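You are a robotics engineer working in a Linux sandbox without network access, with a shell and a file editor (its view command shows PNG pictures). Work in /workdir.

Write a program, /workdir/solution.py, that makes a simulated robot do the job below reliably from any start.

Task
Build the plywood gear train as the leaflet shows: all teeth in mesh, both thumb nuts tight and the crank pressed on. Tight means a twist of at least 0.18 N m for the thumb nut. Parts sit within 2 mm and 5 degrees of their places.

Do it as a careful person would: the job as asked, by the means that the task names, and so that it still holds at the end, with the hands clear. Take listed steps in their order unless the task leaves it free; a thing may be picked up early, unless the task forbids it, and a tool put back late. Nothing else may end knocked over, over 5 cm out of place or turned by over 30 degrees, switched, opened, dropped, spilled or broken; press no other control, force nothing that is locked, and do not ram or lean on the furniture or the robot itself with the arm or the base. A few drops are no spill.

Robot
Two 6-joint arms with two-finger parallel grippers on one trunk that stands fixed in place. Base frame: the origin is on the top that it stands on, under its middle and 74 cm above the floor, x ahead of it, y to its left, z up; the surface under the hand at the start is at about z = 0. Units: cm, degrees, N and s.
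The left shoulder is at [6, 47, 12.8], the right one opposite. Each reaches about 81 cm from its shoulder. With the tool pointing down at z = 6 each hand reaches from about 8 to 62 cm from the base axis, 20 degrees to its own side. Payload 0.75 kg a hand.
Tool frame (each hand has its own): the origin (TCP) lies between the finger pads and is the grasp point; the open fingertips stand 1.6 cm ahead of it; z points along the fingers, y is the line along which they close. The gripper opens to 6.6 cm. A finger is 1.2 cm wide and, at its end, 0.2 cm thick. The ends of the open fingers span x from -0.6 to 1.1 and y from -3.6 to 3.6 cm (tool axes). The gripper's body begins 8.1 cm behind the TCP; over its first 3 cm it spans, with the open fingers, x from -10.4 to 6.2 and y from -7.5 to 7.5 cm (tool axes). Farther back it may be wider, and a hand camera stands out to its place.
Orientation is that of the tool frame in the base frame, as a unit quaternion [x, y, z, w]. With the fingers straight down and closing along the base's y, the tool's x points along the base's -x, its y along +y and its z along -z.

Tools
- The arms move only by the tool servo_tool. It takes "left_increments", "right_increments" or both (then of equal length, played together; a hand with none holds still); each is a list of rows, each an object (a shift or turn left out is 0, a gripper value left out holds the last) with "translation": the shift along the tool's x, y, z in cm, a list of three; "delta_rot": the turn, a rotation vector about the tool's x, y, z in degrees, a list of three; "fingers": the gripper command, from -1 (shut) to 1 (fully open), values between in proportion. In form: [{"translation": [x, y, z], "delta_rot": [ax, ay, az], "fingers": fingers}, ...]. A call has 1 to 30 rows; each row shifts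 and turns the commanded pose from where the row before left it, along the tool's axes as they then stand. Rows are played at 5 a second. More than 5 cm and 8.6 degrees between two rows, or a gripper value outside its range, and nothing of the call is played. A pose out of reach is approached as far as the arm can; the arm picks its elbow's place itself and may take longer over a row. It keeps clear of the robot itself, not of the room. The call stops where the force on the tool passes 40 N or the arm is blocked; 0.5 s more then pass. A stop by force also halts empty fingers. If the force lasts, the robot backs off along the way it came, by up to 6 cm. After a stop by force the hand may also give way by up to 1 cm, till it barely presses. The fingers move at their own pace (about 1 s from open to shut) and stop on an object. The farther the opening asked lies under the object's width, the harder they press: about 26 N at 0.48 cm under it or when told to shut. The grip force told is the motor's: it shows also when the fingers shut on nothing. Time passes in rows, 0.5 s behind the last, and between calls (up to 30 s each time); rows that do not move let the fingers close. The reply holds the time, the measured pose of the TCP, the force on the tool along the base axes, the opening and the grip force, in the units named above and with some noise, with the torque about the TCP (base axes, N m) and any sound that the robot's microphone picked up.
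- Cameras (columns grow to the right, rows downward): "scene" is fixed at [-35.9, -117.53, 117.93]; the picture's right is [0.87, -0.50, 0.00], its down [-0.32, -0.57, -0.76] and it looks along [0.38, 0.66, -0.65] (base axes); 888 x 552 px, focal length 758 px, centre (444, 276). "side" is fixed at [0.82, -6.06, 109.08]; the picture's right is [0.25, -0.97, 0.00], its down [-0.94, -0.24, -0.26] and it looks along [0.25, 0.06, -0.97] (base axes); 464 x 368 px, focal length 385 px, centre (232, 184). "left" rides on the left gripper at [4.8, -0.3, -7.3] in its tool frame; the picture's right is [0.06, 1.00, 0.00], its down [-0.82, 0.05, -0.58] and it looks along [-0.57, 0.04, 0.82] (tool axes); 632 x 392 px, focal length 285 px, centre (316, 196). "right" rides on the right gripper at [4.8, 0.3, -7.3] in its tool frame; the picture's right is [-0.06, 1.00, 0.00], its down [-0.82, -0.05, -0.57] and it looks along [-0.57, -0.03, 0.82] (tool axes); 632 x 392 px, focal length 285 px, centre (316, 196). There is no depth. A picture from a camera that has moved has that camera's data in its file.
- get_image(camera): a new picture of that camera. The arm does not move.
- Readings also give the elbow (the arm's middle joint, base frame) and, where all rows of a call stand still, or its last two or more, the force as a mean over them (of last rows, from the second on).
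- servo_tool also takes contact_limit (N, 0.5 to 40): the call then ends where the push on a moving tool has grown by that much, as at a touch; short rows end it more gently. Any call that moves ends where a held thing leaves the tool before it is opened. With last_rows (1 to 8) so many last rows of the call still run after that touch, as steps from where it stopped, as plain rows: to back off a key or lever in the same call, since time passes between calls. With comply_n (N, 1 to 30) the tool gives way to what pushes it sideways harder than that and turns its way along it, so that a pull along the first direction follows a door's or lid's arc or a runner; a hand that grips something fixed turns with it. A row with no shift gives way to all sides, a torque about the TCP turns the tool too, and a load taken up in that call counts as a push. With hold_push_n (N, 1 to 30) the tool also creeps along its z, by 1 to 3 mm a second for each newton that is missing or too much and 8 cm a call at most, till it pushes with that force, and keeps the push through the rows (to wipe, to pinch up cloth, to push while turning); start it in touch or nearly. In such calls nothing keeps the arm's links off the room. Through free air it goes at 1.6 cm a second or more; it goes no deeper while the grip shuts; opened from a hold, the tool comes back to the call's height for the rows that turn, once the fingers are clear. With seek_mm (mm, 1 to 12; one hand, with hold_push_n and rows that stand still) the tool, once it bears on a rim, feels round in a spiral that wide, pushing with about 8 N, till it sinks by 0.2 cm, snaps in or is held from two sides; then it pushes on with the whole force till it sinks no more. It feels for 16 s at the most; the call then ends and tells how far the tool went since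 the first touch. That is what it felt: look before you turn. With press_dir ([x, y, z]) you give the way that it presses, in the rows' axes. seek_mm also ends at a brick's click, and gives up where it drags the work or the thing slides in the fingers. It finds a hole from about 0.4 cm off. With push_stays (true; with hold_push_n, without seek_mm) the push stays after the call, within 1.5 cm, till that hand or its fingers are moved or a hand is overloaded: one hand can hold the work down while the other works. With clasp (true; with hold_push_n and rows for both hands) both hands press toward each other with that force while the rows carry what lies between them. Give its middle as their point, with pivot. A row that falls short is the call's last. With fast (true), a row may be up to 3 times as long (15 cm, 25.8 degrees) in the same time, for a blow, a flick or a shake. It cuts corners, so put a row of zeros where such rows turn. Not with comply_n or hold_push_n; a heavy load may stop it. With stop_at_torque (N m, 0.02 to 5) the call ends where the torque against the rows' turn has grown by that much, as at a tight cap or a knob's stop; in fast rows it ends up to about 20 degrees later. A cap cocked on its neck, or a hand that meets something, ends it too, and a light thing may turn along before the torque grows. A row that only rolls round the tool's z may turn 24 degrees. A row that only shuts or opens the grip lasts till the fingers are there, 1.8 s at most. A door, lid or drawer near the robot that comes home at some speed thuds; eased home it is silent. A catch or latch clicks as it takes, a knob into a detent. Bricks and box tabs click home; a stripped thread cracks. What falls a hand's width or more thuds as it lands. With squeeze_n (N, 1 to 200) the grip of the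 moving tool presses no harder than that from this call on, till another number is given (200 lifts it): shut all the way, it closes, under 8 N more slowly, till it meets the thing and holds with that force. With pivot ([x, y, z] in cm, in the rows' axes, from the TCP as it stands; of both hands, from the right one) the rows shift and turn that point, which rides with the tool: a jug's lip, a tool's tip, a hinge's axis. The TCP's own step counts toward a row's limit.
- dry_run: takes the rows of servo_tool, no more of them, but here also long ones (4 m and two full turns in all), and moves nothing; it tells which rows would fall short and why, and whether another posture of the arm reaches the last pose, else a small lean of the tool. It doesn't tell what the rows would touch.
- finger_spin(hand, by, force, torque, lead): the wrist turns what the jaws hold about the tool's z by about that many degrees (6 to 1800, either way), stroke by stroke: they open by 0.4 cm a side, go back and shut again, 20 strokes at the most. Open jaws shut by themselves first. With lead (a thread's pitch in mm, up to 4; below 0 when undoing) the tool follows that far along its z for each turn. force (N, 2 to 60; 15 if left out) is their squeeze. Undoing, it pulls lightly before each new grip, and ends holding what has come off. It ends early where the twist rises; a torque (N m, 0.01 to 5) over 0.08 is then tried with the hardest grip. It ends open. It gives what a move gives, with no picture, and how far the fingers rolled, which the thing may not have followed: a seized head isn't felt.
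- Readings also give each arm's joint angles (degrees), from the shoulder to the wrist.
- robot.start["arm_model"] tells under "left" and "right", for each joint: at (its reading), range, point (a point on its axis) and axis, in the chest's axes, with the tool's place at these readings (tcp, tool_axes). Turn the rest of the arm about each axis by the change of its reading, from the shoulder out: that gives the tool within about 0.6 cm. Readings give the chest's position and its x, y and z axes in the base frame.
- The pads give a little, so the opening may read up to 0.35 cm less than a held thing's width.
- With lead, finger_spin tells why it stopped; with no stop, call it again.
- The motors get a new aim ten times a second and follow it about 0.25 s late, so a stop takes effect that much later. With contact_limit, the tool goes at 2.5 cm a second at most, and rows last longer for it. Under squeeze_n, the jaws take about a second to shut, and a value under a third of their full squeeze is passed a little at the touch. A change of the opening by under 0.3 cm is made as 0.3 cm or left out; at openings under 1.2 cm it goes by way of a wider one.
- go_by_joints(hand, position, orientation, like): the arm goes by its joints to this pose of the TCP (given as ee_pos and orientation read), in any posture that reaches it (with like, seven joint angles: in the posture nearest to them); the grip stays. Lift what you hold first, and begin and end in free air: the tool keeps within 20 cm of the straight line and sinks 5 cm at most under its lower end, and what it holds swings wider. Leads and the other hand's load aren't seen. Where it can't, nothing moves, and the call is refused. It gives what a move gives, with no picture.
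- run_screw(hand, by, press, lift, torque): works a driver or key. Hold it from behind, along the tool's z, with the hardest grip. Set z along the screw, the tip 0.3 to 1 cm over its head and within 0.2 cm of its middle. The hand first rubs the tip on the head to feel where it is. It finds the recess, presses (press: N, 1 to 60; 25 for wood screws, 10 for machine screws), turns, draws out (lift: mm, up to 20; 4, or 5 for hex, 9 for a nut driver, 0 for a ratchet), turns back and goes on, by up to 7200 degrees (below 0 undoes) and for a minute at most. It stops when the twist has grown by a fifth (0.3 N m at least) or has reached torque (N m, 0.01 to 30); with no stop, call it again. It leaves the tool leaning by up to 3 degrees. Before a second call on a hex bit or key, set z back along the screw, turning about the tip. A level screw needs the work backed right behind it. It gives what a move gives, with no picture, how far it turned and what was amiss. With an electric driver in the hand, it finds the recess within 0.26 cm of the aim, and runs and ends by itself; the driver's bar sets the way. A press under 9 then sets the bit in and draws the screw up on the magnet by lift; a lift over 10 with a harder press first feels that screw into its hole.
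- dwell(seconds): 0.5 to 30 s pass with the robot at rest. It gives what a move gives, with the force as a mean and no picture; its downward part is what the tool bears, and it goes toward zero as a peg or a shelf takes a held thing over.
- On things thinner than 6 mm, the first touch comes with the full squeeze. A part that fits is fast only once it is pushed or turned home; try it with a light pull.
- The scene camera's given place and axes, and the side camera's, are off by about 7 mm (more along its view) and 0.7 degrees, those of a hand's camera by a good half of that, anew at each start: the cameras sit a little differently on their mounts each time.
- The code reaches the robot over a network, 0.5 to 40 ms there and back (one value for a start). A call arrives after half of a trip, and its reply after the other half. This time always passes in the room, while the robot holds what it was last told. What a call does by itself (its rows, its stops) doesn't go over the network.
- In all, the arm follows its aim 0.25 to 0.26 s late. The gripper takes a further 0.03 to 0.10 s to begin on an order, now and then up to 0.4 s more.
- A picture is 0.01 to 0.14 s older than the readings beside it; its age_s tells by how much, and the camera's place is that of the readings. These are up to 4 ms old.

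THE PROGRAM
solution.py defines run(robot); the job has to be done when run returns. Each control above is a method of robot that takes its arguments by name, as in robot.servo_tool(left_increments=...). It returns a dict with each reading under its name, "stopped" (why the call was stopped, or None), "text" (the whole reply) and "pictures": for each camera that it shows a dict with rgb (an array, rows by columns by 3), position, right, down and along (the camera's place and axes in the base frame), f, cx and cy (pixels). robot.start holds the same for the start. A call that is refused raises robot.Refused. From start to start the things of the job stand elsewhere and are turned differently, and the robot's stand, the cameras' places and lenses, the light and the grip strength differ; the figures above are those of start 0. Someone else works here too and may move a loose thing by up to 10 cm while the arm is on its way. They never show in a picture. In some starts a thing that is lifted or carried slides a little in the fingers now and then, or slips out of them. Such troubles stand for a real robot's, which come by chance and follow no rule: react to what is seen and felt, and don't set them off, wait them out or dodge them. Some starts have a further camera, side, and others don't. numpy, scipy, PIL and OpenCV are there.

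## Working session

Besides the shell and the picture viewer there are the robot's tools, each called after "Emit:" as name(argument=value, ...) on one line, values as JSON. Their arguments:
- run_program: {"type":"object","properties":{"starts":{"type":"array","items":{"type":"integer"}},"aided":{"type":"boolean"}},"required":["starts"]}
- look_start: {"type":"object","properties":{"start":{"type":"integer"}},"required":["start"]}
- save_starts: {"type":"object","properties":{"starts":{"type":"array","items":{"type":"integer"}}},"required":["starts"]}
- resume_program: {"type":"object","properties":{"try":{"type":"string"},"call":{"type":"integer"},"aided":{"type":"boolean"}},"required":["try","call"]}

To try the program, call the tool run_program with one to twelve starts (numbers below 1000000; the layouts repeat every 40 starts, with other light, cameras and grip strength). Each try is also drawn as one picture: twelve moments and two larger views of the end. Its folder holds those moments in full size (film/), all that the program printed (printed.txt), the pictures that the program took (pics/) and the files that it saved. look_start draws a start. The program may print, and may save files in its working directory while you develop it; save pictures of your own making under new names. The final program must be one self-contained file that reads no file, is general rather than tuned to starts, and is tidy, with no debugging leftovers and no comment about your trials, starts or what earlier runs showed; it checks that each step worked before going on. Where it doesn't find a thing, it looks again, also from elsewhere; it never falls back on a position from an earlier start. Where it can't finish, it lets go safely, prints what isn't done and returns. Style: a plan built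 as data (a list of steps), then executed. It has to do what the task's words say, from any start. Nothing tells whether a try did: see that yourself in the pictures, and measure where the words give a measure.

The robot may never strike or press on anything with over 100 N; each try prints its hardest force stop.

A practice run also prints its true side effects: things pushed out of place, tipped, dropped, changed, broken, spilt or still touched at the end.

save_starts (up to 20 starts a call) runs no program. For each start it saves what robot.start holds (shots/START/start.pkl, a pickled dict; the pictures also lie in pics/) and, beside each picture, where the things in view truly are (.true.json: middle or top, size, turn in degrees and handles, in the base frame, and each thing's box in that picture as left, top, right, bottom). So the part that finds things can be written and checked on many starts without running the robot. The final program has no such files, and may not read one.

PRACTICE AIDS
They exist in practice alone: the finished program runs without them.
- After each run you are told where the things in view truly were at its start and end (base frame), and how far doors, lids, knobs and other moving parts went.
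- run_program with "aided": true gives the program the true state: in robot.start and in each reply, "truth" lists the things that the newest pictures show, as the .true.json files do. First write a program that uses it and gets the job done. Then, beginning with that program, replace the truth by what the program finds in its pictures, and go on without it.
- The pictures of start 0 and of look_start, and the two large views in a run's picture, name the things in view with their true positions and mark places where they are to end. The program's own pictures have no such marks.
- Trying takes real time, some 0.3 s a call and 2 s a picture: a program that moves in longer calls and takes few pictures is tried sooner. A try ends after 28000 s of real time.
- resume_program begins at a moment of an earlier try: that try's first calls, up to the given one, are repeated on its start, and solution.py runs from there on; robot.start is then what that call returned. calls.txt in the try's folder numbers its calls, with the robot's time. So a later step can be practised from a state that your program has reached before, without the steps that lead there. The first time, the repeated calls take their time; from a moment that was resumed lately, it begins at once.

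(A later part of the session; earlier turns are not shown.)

View /workdir/tmp/m.png

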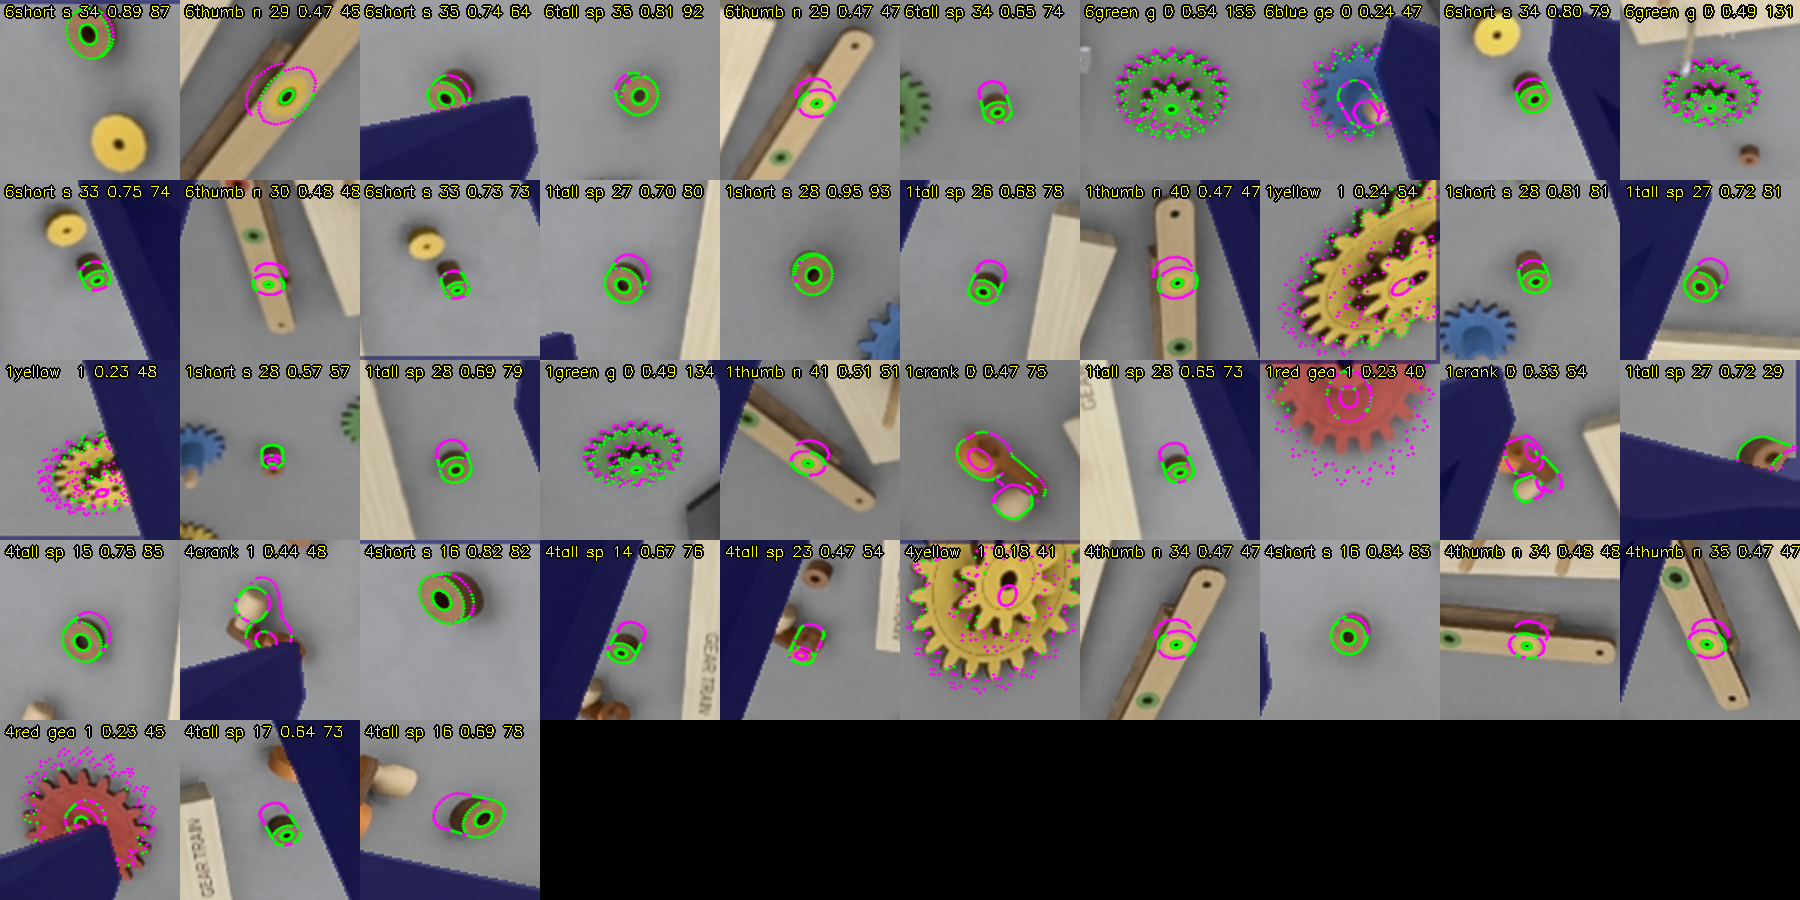

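```bash
cd /workdir && wc -l src/*.py && cat src/p0_geometry.py src/p1_vision.py
```

```text
   14 src/build.py
   23 src/hooks.py
  113 src/p0_geometry.py
  330 src/p1_vision.py
  129 src/p2_kit.py
  233 src/p3_arm.py
  156 src/p4_bench.py
   13 src/p9_survey_test.py
 1011 total
"""Builds the plywood gear train as its leaflet shows. Units: cm, degrees, N.

The hand cameras find the plate and the parts by fitting their outlines. The same fits tell how far each
hand truly lies from its reading. Each step of PLAN takes one part, puts it on its peg and is checked by eye.
"""
import copy
from dataclasses import dataclass

import cv2
import numpy as np
from scipy.linalg import block_diag
from scipy.spatial.transform import Rotation

cv2.setNumThreads(1)


class Trouble(Exception):
    """Something did not work as it should have."""


# ---------------------------------------------------------------- geometry

X, Y, Z = np.eye(3)
DOWN = np.diag([-1.0, 1.0, -1.0])


def rot(vector):
    """Rotation matrix of a rotation vector in radians."""
    return cv2.Rodrigues(np.asarray(vector, float))[0]


def rotvec(matrix):
    """Rotation vector of a rotation matrix, in radians."""
    return Rotation.from_matrix(matrix).as_rotvec()


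def turn(axis, degrees):
    return rot(np.asarray(axis) * np.radians(degrees))


def frame(place=(0, 0, 0), axes=None):
    pose = np.eye(4)
    pose[:3, 3] = place
    if axes is not None:
        pose[:3, :3] = axes
    return pose


def spun(pose, degrees):
    return pose @ frame(axes=turn(Z, degrees))


def shifted(pose, shift):
    return frame(pose[:3, 3] + shift, pose[:3, :3])


def inv(pose):
    return frame(-pose[:3, :3].T @ pose[:3, 3], pose[:3, :3].T)


def carry(pose, points):
    return np.asarray(points, float) @ pose[:3, :3].T + pose[:3, 3]


def length(vector):
    return float(np.linalg.norm(vector))


def unit(vectors):
    vectors = np.asarray(vectors, float)
    return vectors / (np.linalg.norm(vectors, axis=-1, keepdims=True) + 1e-12)


def cross(a, b):
    return a[..., [1, 2, 0]] * b[..., [2, 0, 1]] - a[..., [2, 0, 1]] * b[..., [1, 2, 0]]


def wrap(angle, period=360.0):
    return (angle + period / 2) % period - period / 2


def heading(vector):
    return np.degrees(np.arctan2(vector[1], vector[0]))


def angle_between(a, b):
    return np.degrees(np.arccos(np.clip(a @ b, -1, 1)))


def radial(angles):
    return np.stack([np.cos(angles), np.sin(angles), np.zeros_like(angles)], -1)


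def difference(pose, other):
    """Shift and rotation vector that lead from other to pose."""
    return np.r_[pose[:3, 3] - other[:3, 3], rotvec(pose[:3, :3] @ other[:3, :3].T)]


def nudged(pose, step):
    return frame(pose[:3, 3] + step[:3], rot(step[3:6]) @ pose[:3, :3])


def apart(pose, other):
    """Distance and angle between two poses."""
    step = difference(pose, other)
    return length(step[:3]), np.degrees(length(step[3:]))


def attitude(yaw, tilt=0.0):
    """Axes of a tool that points down; with tilt its fingers point forward, away from its camera."""
    return turn(Z, yaw) @ turn(Y, -tilt) @ DOWN
HOOK = []  # DEV
def DEBUG(*a): [h(*a) for h in HOOK]  # DEV
from p0_geometry import *

# ---------------------------------------------------------------- solids

# Ranges of hue (degrees), saturation and value, with the table top as white and value 1.
COLOURS = {
    "plate": ((36, 75), (0.11, 0.36), (0.65, 9)),
    "wood": ((28, 40), (0.36, 0.60), (0.55, 9)),
    "bridge": ((30, 46), (0.28, 0.52), (0.95, 9)),
    "burnt": ((15, 38), (0.42, 1.1), (0.08, 0.80)),
    "brown": ((15, 30), (0.48, 0.72), (0.30, 1.6)),
    "orange": ((17, 31), (0.68, 1.1), (0.45, 9)),
    "yellow": ((38, 58), (0.52, 1.1), (0.40, 9)),
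    "green": ((75, 135), (0.28, 1.1), (0.25, 9)),
    "blue": ((195, 235), (0.35, 1.1), (0.25, 9)),
    "red": ((-12, 12), (0.45, 1.1), (0.35, 9)),
    "black": ((-999, 999), (-1, 0.40), (-1, 0.52)),
    "paper": ((-999, 999), (-1, 0.12), (1.3, 9)),
}
# Edges that are told by contrast alone: the inner side is the brighter one, or either is.
BRIGHTER, EITHER = "brighter", "either"
EDGE_TYPES = list(COLOURS) + [BRIGHTER, EITHER]


def likeness(hsv, colour):
    """How well white-balanced HSV values suit a colour, from 0 to 1."""
    hue = np.where(hsv[..., 0] > 300, hsv[..., 0] - 360, hsv[..., 0])
    result = 1.0
    for values, (low, high), soft in zip((hue, hsv[..., 1], hsv[..., 2]), COLOURS[colour], (6, 0.1, 0.2)):
        result = result * np.clip(np.minimum(values - low, high - values) / soft + 0.7, 0, 1)
    return result


def slab(values, target, low, high):
    """The stretch of the lines from values to target that lies between low and high."""
    ends = (np.array([[low], [high]]) - values) / (target - values + 1e-9)
    return np.maximum(ends.min(0), 0.0), np.minimum(ends.max(0), 1.0)


def bore_edge(middle, radius):
    out = radial(np.linspace(0, 2 * np.pi, 28, endpoint=False))
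    return middle + radius * out, cross(Z, out), -out, BRIGHTER


class Solid:
    """A piece of a body. For hiding and touching it counts as an upright cylinder, or as its box if it has one.

    Its method edges(eye) yields points, tangents, outward directions and the type of each edge seen from eye."""

    pose, box, radius, span = np.eye(4), None, 0.0, (0.0, 0.0)

    def hides(self, points, eye, margin):
        start, stop = slab(points[:, 2], eye[2], self.span[0] + 0.03, self.span[1] - 0.03)
        if self.box is None:
            ray = (eye - points)[:, :2]
            nearest = np.clip(-np.sum(points[:, :2] * ray, 1) / (np.sum(ray * ray, 1) + 1e-9), start, stop)
            gap = np.linalg.norm(points[:, :2] + nearest[:, None] * ray, axis=1)
            return (start < stop) & (gap < self.radius + margin)
        for k in (0, 1):
            first, last = slab(points[:, k], eye[k], self.box[0, k] - margin, self.box[1, k] + margin)
            start, stop = np.maximum(start, first), np.minimum(stop, last)
        return start < stop

    def room(self, points):
        """How clear of the solid the points are. A hand keeps its height well, so room above counts fourfold."""
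        if self.box is None:
            beside = np.hypot(points[:, 0], points[:, 1]) - self.radius
        else:
            beside = np.maximum(self.box[0] - points[:, :2], points[:, :2] - self.box[1]).max(1)
        return np.maximum(beside, np.maximum(4 * (points[:, 2] - self.span[1]), self.span[0] - points[:, 2]))


class Lathe(Solid):
    """A convex turned solid; its profile lists (radius, height) from the bottom up."""

    def __init__(self, profile, colour, at=(0, 0), bore=0.0, top=None):
        self.profile, self.colour, self.bore, self.top = np.array(profile, float), colour, bore, top
        self.pose = frame((*at, 0))
        self.radius = self.profile[:, 0].max()
        self.span = self.profile[0, 1], self.profile[-1, 1]

    def edges(self, eye):
        rise = np.diff(self.profile, axis=0)
        normals = np.vstack([[0, -1], unit(np.c_[rise[:, 1], -rise[:, 0]]), [0, 1]])
        for i, (radius, height) in enumerate(self.profile):
            out = radial(np.linspace(0, 2 * np.pi, int(16 + 24 * radius), endpoint=False))
            points, along = radius * out + height * Z, cross(Z, out)
            below, above = (n[0] * out + n[1] * Z for n in normals[i:i + 2])
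            sees_below, sees_above = (np.sum(n * (eye - points), 1) > 0 for n in (below, above))
            rim = sees_below != sees_above
            yield points[rim], along[rim], (below + above)[rim], self.colour
            if self.top and i == len(rise):
                crease = sees_below & sees_above
                yield points[crease], along[crease], out[crease], self.top
        distance, bearing = np.hypot(*eye[:2]) + 1e-9, np.arctan2(eye[1], eye[0])
        for (radius, height), (wider, higher), (n_out, n_up) in zip(self.profile, rise, normals[1:]):
            cosine = (radius - n_up * (eye[2] - height) / n_out) / distance
            if abs(cosine) < 1:
                count = max(1, int(higher / 0.16))
                share = ((np.arange(count) + 0.5) / count)[:, None]
                for out in radial(bearing + np.arccos(cosine) * np.array([-1, 1])):
                    along = np.tile(wider * out + higher * Z, (count, 1))
                    yield radius * out + height * Z + share * along, along, np.tile(out, (count, 1)), self.colour
        if self.bore and not self.span[0] < eye[2] < self.span[1]:
            yield bore_edge((0, 0, self.span[int(eye[2] > self.span[1])]), self.bore)


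class Prism(Solid):
    """A flat solid; its outline runs anticlockwise and its bores are (x, y, radius)."""

    def __init__(self, outline, span, colour, side, bores=(), spacing=0.3, crease=None, rounding=0.0):
        outline = np.c_[np.array(outline, float), np.zeros(len(outline))]
        self.span, self.colour, self.side, self.bores = span, colour, side, bores
        self.crease, self.rounding = crease, rounding
        self.radius = np.linalg.norm(outline, axis=1).max()
        if not 0.9 < np.ptp(outline[:, 0]) / np.ptp(outline[:, 1]) < 1.1:
            self.box = np.array([outline.min(0)[:2], outline.max(0)[:2]])
        points, along = [], []
        for a, b in zip(outline, np.roll(outline, -1, axis=0)):
            count = max(1, int(length(b - a) / spacing))
            points += [a + (b - a) * (k + 0.5) / count for k in range(count)]
            along += [unit(b - a)] * count
        self.points, self.along = np.array(points), np.array(along)
        self.out = cross(self.along, Z)

    def edges(self, eye):
        if self.span[0] < eye[2] < self.span[1]:
            return
        up = Z if eye[2] > self.span[1] else -Z
        near, far = self.span[::-1] if eye[2] > self.span[1] else self.span
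        front = np.sum(self.out * (eye - self.points), 1) > 0
        for chosen, height, face, colour in ((~front, near, up, self.colour), (front, far, -up, self.side)):
            points, along, out = self.points[chosen] + height * Z, self.along[chosen], self.out[chosen]
            if self.rounding:
                normal = unit(cross(along, eye - points))
                normal *= np.sign(np.sum(normal * (out + face), 1))[:, None]
                points = points + self.rounding * (normal - out - face)
            if colour:
                yield points, along, out + face, colour
        if self.crease:
            yield self.points[front] + near * Z, self.along[front], self.out[front], self.crease
        for x, y, radius in self.bores:
            yield bore_edge((x, y, near), radius)


class Lines(Solid):
    """Bare edges, each given as (start, end, outward direction, number of points)."""

    def __init__(self, lines, colour):
        self.lines, self.colour = lines, colour

    def edges(self, eye):
        for start, end, out, count in self.lines:
            points = np.linspace(start, end, count + 2)[1:-1]
            yield points, np.tile(end - start, (count, 1)), np.tile(out, (count, 1)), self.colour


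def placed(body, pose):
    return [(solid, pose @ solid.pose) for solid in body]


def hidden(points, eye, solids, margin):
    """For each placed solid, which of the points it hides from the eye."""
    backs = [inv(pose) for _, pose in solids]
    return np.array([solid.hides(carry(back, points), carry(back, eye), margin)
                     for (solid, _), back in zip(solids, backs)], bool).reshape(len(solids), len(points))


# ---------------------------------------------------------------- pictures

class View:
    """A white-balanced picture. Its pose places the camera in the frame that the fits use."""

    def __init__(self, picture, white, pose):
        self.rgb = cv2.GaussianBlur(picture["rgb"].astype(np.float32), (0, 0), 0.6) / np.float32(white)
        self.f, self.centre = picture["f"], np.array([picture["cx"], picture["cy"]]) - 0.5
        self.pose = pose
        self.clear = np.zeros(self.rgb.shape[:2], np.uint8)
        self.clear[2:-2, 2:-2] = 1

    @property
    def eye(self):
        return self.pose[:3, 3]

    def seen_from(self, pose):
        other = copy.copy(self)
        other.pose = pose
        return other

    def pixels(self, points):
        local = carry(inv(self.pose), points)
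        return self.centre + self.f * local[..., :2] / np.maximum(local[..., 2:], 0.2)

    def on_level(self, pixel, height):
        ray = self.pose[:3, :3] @ np.r_[(pixel - self.centre) / self.f, 1]
        return self.eye + ray * (height - self.eye[2]) / min(ray[2], -0.05)

    def cover(self, points):
        """Leaves out the part of the picture that the hull of the points takes up."""
        hull = cv2.convexHull(np.round(self.pixels(points)).astype(np.int32))
        cv2.fillConvexPoly(self.clear, hull, 0)
        cv2.polylines(self.clear, [hull], True, 0, 2)

    def shows(self, pixels):
        spots = np.clip(np.round(pixels).astype(int), 0, np.array(self.clear.shape[::-1]) - 1)
        return self.clear[spots[..., 1], spots[..., 0]] > 0

    def colours(self, pixels):
        pixels = np.float32(pixels)
        return cv2.remap(self.rgb, pixels[..., 0], pixels[..., 1], cv2.INTER_LINEAR, borderMode=cv2.BORDER_REPLICATE)

    def vote(self, points, colour):
        """For a grid of points: up to 0.6 where it has the colour, down to -0.4 where not, 0 where unseen."""
        pixels = self.pixels(points)
        return (likeness(cv2.cvtColor(self.colours(pixels), cv2.COLOR_RGB2HSV), colour) - 0.4) * self.shows(pixels)

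    def blobs(self, colour):
        """Middle pixel and area of each patch of a colour."""
        mask = np.uint8(likeness(cv2.cvtColor(self.rgb, cv2.COLOR_RGB2HSV), colour) > 0.5)
        mask = cv2.morphologyEx(mask, cv2.MORPH_CLOSE, np.ones((3, 3), np.uint8)) & self.clear
        mask = cv2.morphologyEx(mask, cv2.MORPH_OPEN, np.ones((2, 2), np.uint8))
        _, _, stats, middles = cv2.connectedComponentsWithStats(mask)
        return [(middle - 0.5, area) for middle, area in zip(middles[1:], stats[1:, 4]) if area > 12]

    def edge_strength(self, pixels, normals, types, reach):
        """Along each normal: how much each offset looks like an edge of its type, and where that edge is."""
        offsets = np.arange(-reach - 3, reach + 4)
        spots = pixels[:, None] + offsets[None, :, None] * normals[:, None]
        rgb = self.colours(spots)
        hsv, light = cv2.cvtColor(rgb, cv2.COLOR_RGB2HSV), rgb.mean(2)
        slope = np.linalg.norm(rgb[:, 2:] - rgb[:, :-2], axis=2)
        before, peak, after = slope[:, 1:-3], slope[:, 2:-2], slope[:, 3:-1]
        inner, outer = slice(1, -5), slice(5, -1)
        suits = np.ones_like(peak)
        for index in np.unique(types):
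            rows, name = types == index, EDGE_TYPES[index]
            if name in COLOURS:
                like = likeness(hsv[rows], name)
                inside = np.maximum(like[:, inner], like[:, :-6])
                suits[rows] = inside * (1 - 0.75 * np.minimum(like[:, outer], like[:, 6:]))
            elif name == BRIGHTER:
                suits[rows] = np.clip(4 * (light[rows, inner] / (light[rows, outer] + 0.02) - 1.03), 0, 1)
        contrast = peak / (light[:, 3:-3] + 0.25)
        clear = self.shows(spots)
        strength = suits * contrast / (contrast + 0.15) * (contrast > 0.04) * (clear[:, inner] & clear[:, outer])
        strength *= (peak >= before) & (peak > after) & (peak >= 0.8 * np.maximum(slope[:, :-4], slope[:, 4:]))
        shift = np.clip(0.5 * (after - before) / (2 * peak - before - after + 1e-6), -0.5, 0.5)
        return strength, offsets[3:-3] + shift

    def outline(self, solids, blockers):
        """The visible edge points of placed solids, their outward normals and types, and whose they are."""
        chunks = [np.zeros((0, 11))]
        for owner, (solid, pose) in enumerate(solids):
            for points, along, out, name in solid.edges(carry(inv(pose), self.eye)):
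                tags = np.tile([EDGE_TYPES.index(name), owner], (len(points), 1))
                chunks.append(np.hstack([carry(pose, points), along @ pose[:3, :3].T, out @ pose[:3, :3].T, tags]))
        table = np.vstack(chunks)
        table = table[self.shows(self.pixels(table[:, :3]))]
        starts = table[:, :3] + 0.12 * unit(self.eye - table[:, :3])
        others = table[:, 10] != np.arange(len(solids))[:, None]
        behind = np.vstack([hidden(starts, self.eye, solids, 0.05) & others, hidden(starts, self.eye, blockers, 0.15)])
        table = table[~behind.any(0)]
        normals = unit(cross(table[:, 3:6], table[:, :3] - self.eye))
        normals *= np.sign(np.sum(normals * table[:, 6:9], 1))[:, None]
        return table[:, :3], normals, table[:, 9].astype(int), table[:, 10].astype(int)


class Fit:
    """Fits the pose of a model to the edges in a view.

    The model is a list of (body, pose in the model, spins): a body that spins may turn about its own z.
    slack is how far the guess may be off: three shifts in cm and three turns in degrees.
    support is the share of the visible outline that lies on edges, count the number of its points that do."""

    def __init__(self, view, model, guess, slack, reaches=(12, 6, 3), blockers=()):
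        self.view, self.model, self.pose, self.blockers = view, model, guess, blockers
        self.spins, self.covariance = np.zeros(len(model)), np.eye(6)
        slack = np.r_[slack[:3], np.radians([*slack[3:], *(4 if spins else 0.001 for _, _, spins in model)])]
        for reach in reaches:
            self.improve(guess, slack, reach)

    def improve(self, guess, slack, reach):
        view = self.view
        poses = [spun(self.pose @ pose, np.degrees(spin)) for (_, pose, _), spin in zip(self.model, self.spins)]
        solids = [item for (body, _, _), pose in zip(self.model, poses) for item in placed(body, pose)]
        points, normals, types, owners = view.outline(solids, self.blockers)
        self.support, self.count = 0.0, 0
        if len(points) < 8:
            return
        owners = np.array([k for k, (body, _, _) in enumerate(self.model) for _ in body])[owners]
        rows, across = np.arange(len(points)), (normals @ view.pose[:3, :3])[:, :2]
        scale = view.f / carry(inv(view.pose), points)[:, 2] / np.linalg.norm(across, axis=1)
        pixels, across = view.pixels(points), unit(across)
        strength, offsets = view.edge_strength(pixels, across, types, reach)
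        jacobian, axes = np.zeros((len(points), len(slack))), np.array(poses)[owners]
        jacobian[:, :3], jacobian[:, 3:6] = normals, cross(points - self.pose[:3, 3], normals)
        jacobian[rows, 6 + owners] = np.sum(cross(axes[:, :3, 2], points - axes[:, :3, 3]) * normals, 1)
        jacobian *= scale[:, None]
        drift, step = np.r_[difference(self.pose, guess), self.spins], np.zeros(len(slack))
        for width in np.geomspace(0.7 * reach, max(0.18 * reach, 0.6), 6):
            votes = strength * np.exp(-0.5 * ((offsets - (jacobian @ step)[:, None]) / width) ** 2)
            best = votes.argmax(1)
            weighted = jacobian.T * votes[rows, best] / max(width, 1.0) ** 2
            information = weighted @ jacobian + np.diag(slack ** -2.0)
            step = np.linalg.solve(information, weighted @ offsets[rows, best] - drift / slack ** 2)
        self.pose, self.spins = nudged(self.pose, step), self.spins + step[6:]
        self.covariance = np.linalg.inv(information)[:6, :6]
        hits = (strength[rows, best] > 0.12) & (np.abs(offsets[rows, best] - jacobian @ step) < 1.2)
        self.count, self.support = int(hits.sum()), float(hits.mean())
        self.debug = pixels + across * (jacobian @ step)[:, None], hits  # DEV


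def fit_body(view, body, guess, slack, reaches=(12, 6, 3), blockers=()):
    return Fit(view, [(body, np.eye(4), False)], guess, slack, reaches, blockers)


def find_patch(views, colour, level, depth, width):
    """The level rectangle that best covers a colour and has none of it just before it, or None."""
    along, across = np.meshgrid(np.arange(0, 66, 0.5), np.arange(-55, 55, 0.5), indexing="ij")
    grid = np.stack([along, across, np.full_like(along, level)], -1)
    rows, columns = int(2 * depth), int(2 * width)
    kernel = np.vstack([-np.ones((6, columns)), np.ones((rows, columns)), np.zeros((6, columns))])
    best, found = 0.15 * rows * columns, None
    for yaw in range(-21, 22, 3):
        points = grid @ turn(Z, yaw).T
        votes = np.float32(np.clip(sum(view.vote(points, colour) for view in views), -0.5, 1))
        scores = cv2.filter2D(votes, -1, kernel, borderType=cv2.BORDER_CONSTANT)
        if scores.max() > best:
            best, found = scores.max(), frame(points.reshape(-1, 3)[scores.argmax()], turn(Z, yaw))
    return found
```

```bash
cd /workdir && cat src/p2_kit.py src/p3_arm.py
```

```text
from p1_vision import *

# ---------------------------------------------------------------- the kit

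# The plate's frame lies on its top at the middle axle, x away from the robot. Pegs are (x, y, height of the tip).
PLATE_TOP = 1.8
AXLES = {"left axle": (0, 6.0, 5.1), "middle axle": (0, 0, 5.1), "right axle": (0, -5.6, 5.1),
         "front axle": (-5.889, 2.6, 2.6)}
STUDS = {"left stud": (0, 11.7, 5.7), "right stud": (0, -10.7, 5.7)}
PEGS = {**AXLES, **STUDS, "shaft": (-5.889, 2.6, 4.3), "both studs": (0, 0.5, 5.7)}


def rod(radius, low, high, colour, **more):
    return Lathe([(radius, low), (radius, high)], colour, **more)


def block(x_range, y_range, z_range, colour=None, **more):
    (near, far), (right, left) = x_range, y_range
    return Prism([(near, right), (far, right), (far, left), (near, left)], z_range, colour, None, **more)


def half_round(x, y, radius, facing):
    return list((x, y) + radius * radial(np.radians(facing + np.linspace(-90, 90, 7)))[:, :2])


def wheel(teeth, span, colour, crease, **more):
    flank = [(0.2 * teeth - 0.47, 0.30), (0.2 * teeth, 0.285), (0.2 * teeth + 0.38, 0.10)]
    tooth = [(radius, -half, 0) for radius, half in flank] + [(radius, half, 0) for radius, half in flank[::-1]]
    outline = [(turn(Z, 360 * k / teeth) @ corner)[:2] for k in range(teeth) for corner in tooth]
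    return Prism(outline, span, colour, "burnt", crease=crease, **more)


def double_gear(colour):
    return [wheel(20, (0, 0.6), colour, colour), wheel(10, (0.6, 1.8), BRIGHTER, colour, bores=[(0, 0, 0.415)])]


def tube(height, bore, colour):
    return [rod(1.0, 0, height, colour, bore=bore, top=BRIGHTER)]


def bridge_body():
    corners = [(0.3 * x, 11.5 * y) + 0.9 * radial(np.radians(start + np.linspace(0, 90, 5)))[:, :2]
               for x, y, start in ((1, 1, 0), (-1, 1, 90), (-1, -1, 180), (1, -1, 270))]
    rings = {"yellow": 5.5, "green": -0.5, "red": -6.1}
    bores = [(0, 11.2, 0.32), (0, -11.2, 0.32)] + [(0, y, 0.42) for y in rings.values()]
    return [Prism(np.vstack(corners), (0, 0.6), "bridge", "burnt", bores=bores, crease="bridge"),
            *(rod(0.93, 0.6, 0.605, colour, at=(0, y)) for colour, y in rings.items())]


def crank_body():
    return [rod(1.2, 0, 1.2, "orange", bore=0.61),
            Prism([(0.9, 0.8), (0.9, -0.8), *half_round(2.7, 0, 0.8, 0)], (0, 0.6), "burnt", "burnt", spacing=0.15),
            rod(0.49, 0.6, 1.17, "wood", at=(2.7, 0)),
            Lathe([(0.49, 1.17), (0.8, 1.7), (0.8, 2.77), (0.6, 2.98)], "wood", at=(2.7, 0))]


PLATE = [block((-10.2, 5.19), (-13, 14), (-PLATE_TOP, 0), "plate", rounding=0.2),
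         *(Lathe([(0.4, 0), (0.4, tip - 0.32), (0.2, tip)], "wood", at=(x, y)) for x, y, tip in AXLES.values()),
         *(rod(0.29, 0, tip, EITHER, at=(x, y)) for x, y, tip in STUDS.values())]
PLATE_TABS = [block((-4, -1), (-15.8, 16.8), (-PLATE_TOP, -1))]
BRIDGE_REST = [block((-1.5, 1.5), span, (-1.4, top)) for span, top in
               (((-7.5, 7.5), -0.9), ((-7.5, -5.5), 0), ((5.5, 7.5), 0))]
LEAFLET = [block((0.45 * height, 20), (-22, 22), (0, height + 3)) for height in range(0, 27, 3)]
UPRIGHT = np.eye(4)


@dataclass(eq=False)
class Kind:
    """A kind of part. Its frame lies on its underside, in its bore."""
    name: str
    body: list
    marks: list        # (colour, point); the first is the middle of the patch by which it is found
    patch: float       # area of that patch, cm2
    width: float       # between the pads
    grip: tuple        # lowest and highest height at which the pads hold it
    period: float = 0  # turn after which it looks the same; 0 if it is round
    yaws: tuple = tuple(range(0, 360, 15))  # ways the hand may face, in its frame
    rests: tuple = (UPRIGHT,)               # ways it may lie on a level top

    @property
    def radius(self):
        return max(solid.radius + length(solid.pose[:2, 3]) for solid in self.body)

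    @property
    def height(self):
        return max(solid.span[1] for solid in self.body)


def on_its_side(radius, roll=0):
    return frame((0, 0, radius), turn(X, 90) @ turn(Z, roll))


KINDS = {kind.name: kind for kind in (
    Kind("short spacer", tube(1.1, 0.416, "brown"), [("brown", (0, 0, 0.6))], 3.2, 2.0, (0.25, 1.1)),
    Kind("tall spacer", tube(2.2, 0.416, "brown"), [("brown", (0, 0, 1.1))], 4.2, 2.0, (0.7, 2.2)),
    Kind("pillar", tube(4.1, 0.33, "black"), [("black", (0, 0, 2.0))], 6.0, 2.0, (1.6, 3.2)),
    Kind("yellow gear", double_gear("yellow"), [("yellow", (0, 0, 0.9))], 42, 4.7, (0.85, 1.8), 36,
         tuple(range(0, 360, 36))),
    Kind("green gear", double_gear("green"), [("green", (0, 0, 0.9))], 42, 4.7, (0.85, 1.8), 36,
         tuple(range(0, 360, 36))),
    Kind("red gear", [wheel(18, (0, 0.6), "red", "red"), rod(1.0, 0.6, 1.8, EITHER, bore=0.415, top=BRIGHTER)],
         [("red", (0, 0, 0.7))], 38, 2.0, (0.85, 1.8), 20),
    Kind("blue gear", [wheel(14, (0, 0.6), "blue", "blue"), rod(1.0, 0.6, 3.05, EITHER),
                       Lathe([(0.61, 3.05), (0.61, 3.97), (0.43, 4.3)], "wood")],
         [("blue", (0, 0, 0.7))], 22, 2.0, (1.3, 2.8), 360 / 14),
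    Kind("bridge", bridge_body(), [("green", (0, -0.5, 0.6)), ("yellow", (0.65, 5.5, 0.6)), ("red", (0.65, -6.1, 0.6)),
                                   ("bridge", (0, 9, 0.6)), ("bridge", (0, -9, 0.6))], 2.0, 2.4, (-0.35, 0.6), 360,
         (90, 270), (frame((0, 0, 1.4)),)),
    Kind("thumb nut", [Prism(1.4 * radial(np.radians(np.arange(0, 360, 30)))[:, :2], (0.1, 1.3), "yellow", "yellow",
                             bores=[(0, 0, 0.32)], spacing=0.17, crease=BRIGHTER)],
         [("yellow", (0, 0, 0.8))], 6.0, 2.7, (0.3, 1.3), 30, tuple(range(15, 360, 30))),
    Kind("crank", crank_body(), [("orange", (0, 0, 0.6)), ("wood", (2.7, 0, 2.3)), ("wood", (2.7, 0, 1.7))],
         3.5, 2.4, (0.2, 1.2), 360, (0, 180), (on_its_side(1.2, -8), on_its_side(1.2, 188), UPRIGHT)),
)}


@dataclass(eq=False)
class Part:
    kind: Kind
    pose: np.ndarray
    trust: float = 0.0

    @property
    def solids(self):
        return placed(self.kind.body, self.pose)

    @property
    def upright(self):
        return self.pose[2, 2] > 0.9
from p2_kit import *

# ---------------------------------------------------------------- the arms

UPPER_ARM, FOREARM, HAND = 30.59, 30.0, 20.0
FULL_OPENING = 6.6
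JOINT_LAG = np.radians([0.24, 0.6, 0.55, 0.15, 0.17, 0.3])  # by which friction holds each joint back
FINGERTIP = np.array([0.28, 0, 1.62])
FINGER_EDGES = (((0.77, 0.22, 1.62), (1.35, 1.39, -1.2), (1, 1, 1), 12),
                ((-0.2, -0.01, 1.62), (-1.75, 0.42, -2.7), (0, -1, 0), 16),
                ((0.77, 0, 1.62), (-0.2, -0.01, 1.62), (0, -1, 0), 6))
FINGER_HULLS = ([(0.77, 0, 1.62), (0.77, 0.22, 1.62), (-0.2, 0, 1.62), (2.0, 2.7, -4.3), (-2.6, 0.65, -5),
                 (-2, 6, -4.3), (2.0, 0.5, -4.3)],
                [(2.9, 0.5, -4.6), (2.9, 3.2, -4.6), (-2.6, 0.65, -5), (-2, 9, -5)])
FIXTURES = [(rod(radius, 0, height, None), frame((x, y, 0))) for x, y, radius, height in (
    (0, 0, 4.6, 8), (0, 0, 3, 90), (6, 47, 10, 2), (6, -47, 10, 2), (6, 47, 6, 14), (6, -47, 6, 14))]


def on_fingers(points, opening):
    """Points given from one pad's plane, for each of the two fingers."""
    return [(np.array(points, float) + (0, opening / 2, 0)) * (1, side, 1) for side in (1, -1)]


def hand_points(opening):
    """Points on the outside of the hand, with room to spare round its body."""
    finger = [(0.28 + x * (0.5 + 0.33 * back), y * (0.25 + 0.45 * back), 1.62 - back)
              for back in (0, 0.8, 1.7, 2.7, 3.8, 5, 6.3) for x in (-1, 0, 1) for y in (0, 1)]
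    rail = [(x, y, -7.2) for x in (-3.5, 0, 3.5) for y in np.linspace(-8, 8, 9)]
    housings = [(x, y, z) for x in (-11, -8.5, -6, 5, 6.8) for y in (-3.5, -1.2, 1.2, 3.5) for z in (-7.4, -11.5)]
    return np.vstack([*on_fingers(finger, opening), rail, housings])


def camera_pose(picture):
    axes = np.array([picture["right"], picture["down"], picture["along"]]).T
    return frame(picture["position"], Rotation.from_matrix(axes).as_matrix())


class Posture:
    """How an arm stands, elbow up, to hold its tool at a pose."""

    def __init__(self, shoulder, pose):
        tip, pointing = pose[:3, 3], pose[:3, 2]
        wrist = tip - HAND * pointing
        line = wrist - shoulder
        self.span, self.radius = length(line), length(line[:2])
        side = unit(cross(Z, line))
        cosine = (UPPER_ARM ** 2 + self.span ** 2 - FOREARM ** 2) / (2 * UPPER_ARM * self.span)
        elbow = shoulder + UPPER_ARM * rot(-side * np.arccos(min(cosine, 0.999))) @ unit(line)
        forearm = unit(wrist - elbow)
        hinge = unit(cross(forearm, pointing))
        axes = np.array([Z, side, side, forearm, hinge, pointing])
        pivots = np.array([shoulder, shoulder, elbow, wrist, wrist, wrist])
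        self.jacobian = np.vstack([cross(axes, tip - pivots).T, axes.T])
        self.wrist_axes = np.array([cross(hinge, pointing), hinge, pointing]).T
        self.bend, self.twist = angle_between(forearm, pointing), angle_between(hinge, side)
        self.roll = heading(self.wrist_axes.T @ pose[:3, 0])

    @property
    def possible(self):
        return (17 < self.span < 58.4 and self.radius > 10 and 22 < self.bend < 120
                and self.twist < 70 and abs(self.roll) < 155)


class Misreading:
    """Learns how far a hand truly lies from its reading: a Gaussian process over what its camera has told."""

    FIXED = np.r_[[0.4] * 3, np.radians([3] * 3), [0.4] * 3, np.radians(1)]
    LOCAL = np.r_[[0.2] * 3, np.radians([0.6] * 3)]
    NOISE = np.r_[[0.02] * 3, np.radians([0.08, 0.08, 0.3])]

    def __init__(self, shoulder):
        self.shoulder, self.samples = shoulder, []

    def describe(self, pose):
        """What errors fixed in the wrist and in the room do at a pose, and where the pose lies among others."""
        posture, basis = Posture(self.shoulder, pose), np.zeros((6, 10))
        basis[:3, :3] = basis[3:, 3:6] = posture.wrist_axes
        basis[:3, 6:9], basis[:, 9] = np.eye(3), np.r_[cross(Z, pose[:3, 3] - 30 * X), Z]
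        return basis * self.FIXED, np.r_[pose[:3, 3] / 25, pose[:3, 2] / 0.6, posture.roll / 200]

    def kernel(self, some, others):
        (bases, spots), (other_bases, other_spots) = (map(np.array, zip(*items)) for items in (some, others))
        near = np.exp(-0.5 * np.sum((spots[:, None] - other_spots) ** 2, 2))
        return np.vstack(bases) @ np.vstack(other_bases).T + np.kron(near, np.diag(self.LOCAL ** 2))

    def learn(self, reading, true, covariance):
        noise = 2 * covariance + np.diag(self.NOISE ** 2)
        self.samples = self.samples[-60:] + [(self.describe(reading), difference(true, reading), noise)]
        self.known, errors, noises = zip(*self.samples)
        spread = self.kernel(self.known, self.known) + block_diag(*noises)
        self.weights = np.linalg.solve(spread, np.concatenate(errors))

    def at(self, pose):
        return self.kernel([self.describe(pose)], self.known) @ self.weights if self.samples else np.zeros(6)


class Arm:
    """One arm with its hand and camera. Poses are true ones unless they are called readings."""

    def __init__(self, robot, side):
        self.robot, self.side, self.sign = robot, side, 1 if side == "left" else -1
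        self.shoulder = np.array([6, 47 * self.sign, 12.8])
        self.misreading, self.lag = Misreading(self.shoulder), np.zeros(6)
        self.note(robot.start)
        self.mount = inv(self.reading) @ camera_pose(robot.start["pictures"][side])
        self.white = np.ones(3)
        self.held, self.hold = None, None  # the part in the hand, and its pose in the tool's frame

    def note(self, reply):
        side = self.side
        self.reading = frame(reply[side + "_ee_pos"], Rotation.from_quat(reply[side + "_orientation"]).as_matrix())
        self.opening, self.force = reply[side + "_width"], np.array(reply[side + "_contact_force"])
        return reply

    @property
    def pose(self):
        return self.true_pose(self.reading)

    def true_pose(self, reading):
        return nudged(reading, self.misreading.at(reading))

    def reading_for(self, pose):
        return nudged(pose, -self.misreading.at(nudged(pose, -self.misreading.at(pose))))

    def polar(self, pose):
        """A pose as bearing and distance from the shoulder, height, lean and roll."""
        offset = pose[:3, 3] - self.shoulder
        axes = turn(Z, -heading(offset)) @ pose[:3, :3] @ DOWN
        lean = unit(cross(Z, axes[:, 2])) * np.radians(angle_between(Z, axes[:, 2]))
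        return np.r_[heading(offset), length(offset[:2]), offset[2], lean[:2], heading(rot(-lean) @ axes[:, 0])]

    def from_polar(self, values):
        bearing, distance, height, lean_x, lean_y, roll = values
        facing = turn(Z, bearing)
        axes = facing @ rot((lean_x, lean_y, 0)) @ turn(Z, roll) @ DOWN
        return frame(self.shoulder + facing @ (distance, 0, height), axes)

    def route(self, start, goal, step=3.6):
        """The poses on the way from start to goal, swinging about the shoulder, a row apart."""
        a, b = self.polar(start), self.polar(goal)
        change = np.abs(b - a)
        way = length([np.radians(change[0]) * max(a[1], b[1]), change[1], change[2]])
        turning = length([abs(b[0] + b[5] - a[0] - a[5]), np.degrees(length(change[3:5]))])
        count = int(max(way / step, turning / 6.6, change[0] / 6.6)) + 1
        return [self.from_polar(values) for values in np.linspace(a, b, count + 1)[1:]]

    def play(self, rows, **options):
        return self.note(self.robot.servo_tool(**{self.side + "_increments": rows}, **options))

    def follow(self, readings, opening=None, **options):
        """Leads the reading along poses, aiming ahead of each by what friction holds the joints back."""
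        last, rows = self.reading, []
        aim = nudged(last, Posture(self.shoulder, last).jacobian @ self.lag)
        for reading in readings:
            jacobian = Posture(self.shoulder, reading).jacobian
            motion = np.linalg.solve(jacobian, difference(reading, last))
            self.lag = np.where(np.abs(motion) > 0.001, JOINT_LAG * np.sign(motion), self.lag)
            step = inv(aim) @ nudged(reading, jacobian @ self.lag)
            rows.append({"translation": step[:3, 3].tolist(), "delta_rot": np.degrees(rotvec(step[:3, :3])).tolist()})
            aim, last = aim @ step, reading
        if opening is not None:
            rows[0].update(finger_row(opening))
        for first in range(0, len(rows), 30):
            reply = self.play(rows[first:first + 30], **options)
            if reply["stopped"]:
                break
        return reply

    def move(self, *poses, step=3.6, **options):
        """Goes through poses and comes to rest at the last."""
        readings = [self.reading]
        for pose in poses:
            readings += self.route(readings[-1], self.reading_for(pose), step)
        easing = readings[-1:] if apart(*readings[-2:])[0] > 1.2 else []
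        return self.follow(readings[1:] + easing, **options)

    def shift(self, vector, step=1.5, **options):
        count = int(length(vector) / step) + 1
        return self.follow([shifted(self.reading, way) for way in np.linspace(0, vector, count + 1)[1:]], **options)

    def settle(self, pose, near, within=1.0, tries=6):
        """Corrects the hand's pose till it is so many cm and degrees from the one given."""
        for _ in range(tries):
            distance, angle = apart(pose, self.pose)
            if distance < near and angle < within:
                break
            self.move(pose)

    def set_fingers(self, opening, **options):
        return self.play([finger_row(opening)], **options)

    def photograph(self):
        picture = self.robot.get_image(camera=self.side)["pictures"][self.side]
        return Shot(picture, self.reading, self.opening)

    def view_of(self, shot):
        tool = self.true_pose(shot.reading)
        view = View(shot.picture, self.white, tool @ self.mount)
        for hull in FINGER_HULLS:
            for points in on_fingers(hull, shot.opening):
                view.cover(carry(tool, points))
        return view

    def calibrate(self, shots):
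        """Takes the camera's white from the table top, and its place on the hand from the fingers' edges."""
        table = np.array([[(x, y, 0) for x in range(8, 50)] for y in range(-40, 40)], float)
        greys = []
        for view in map(self.view_of, shots):
            pixels = view.pixels(table)
            greys.append(view.colours(pixels)[view.shows(pixels)])
        self.white = self.white * np.median(np.vstack(greys), axis=0)
        at_camera, fits = frame(self.mount[:3, 3]), []
        for shot in shots:
            lines = [(start, end, np.multiply(out, (1, side, 1)), count) for *ends, out, count in FINGER_EDGES
                     for (start, end), side in zip(on_fingers(ends, shot.opening), (1, -1))]
            fits.append(Fit(View(shot.picture, self.white, self.mount), [([Lines(lines, "black")], inv(at_camera), False)],
                            at_camera, [0.5, 0.5, 0.5, 0.25, 0.25, 0.25], (40, 22, 10, 4, 3)))
        best = max(fit.support for fit in fits)
        if best < 0.6:
            raise Trouble(f"the {self.side} camera does not show its fingers")
        step = np.median([difference(fit.pose, at_camera) for fit in fits if fit.support > best - 0.1], axis=0)
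        self.mount = at_camera @ inv(nudged(at_camera, step)) @ self.mount


@dataclass
class Shot:
    picture: dict
    reading: np.ndarray
    opening: float


def finger_row(opening):
    return {"fingers": float(np.clip(2 * opening / FULL_OPENING - 1, -1, 1))}
```

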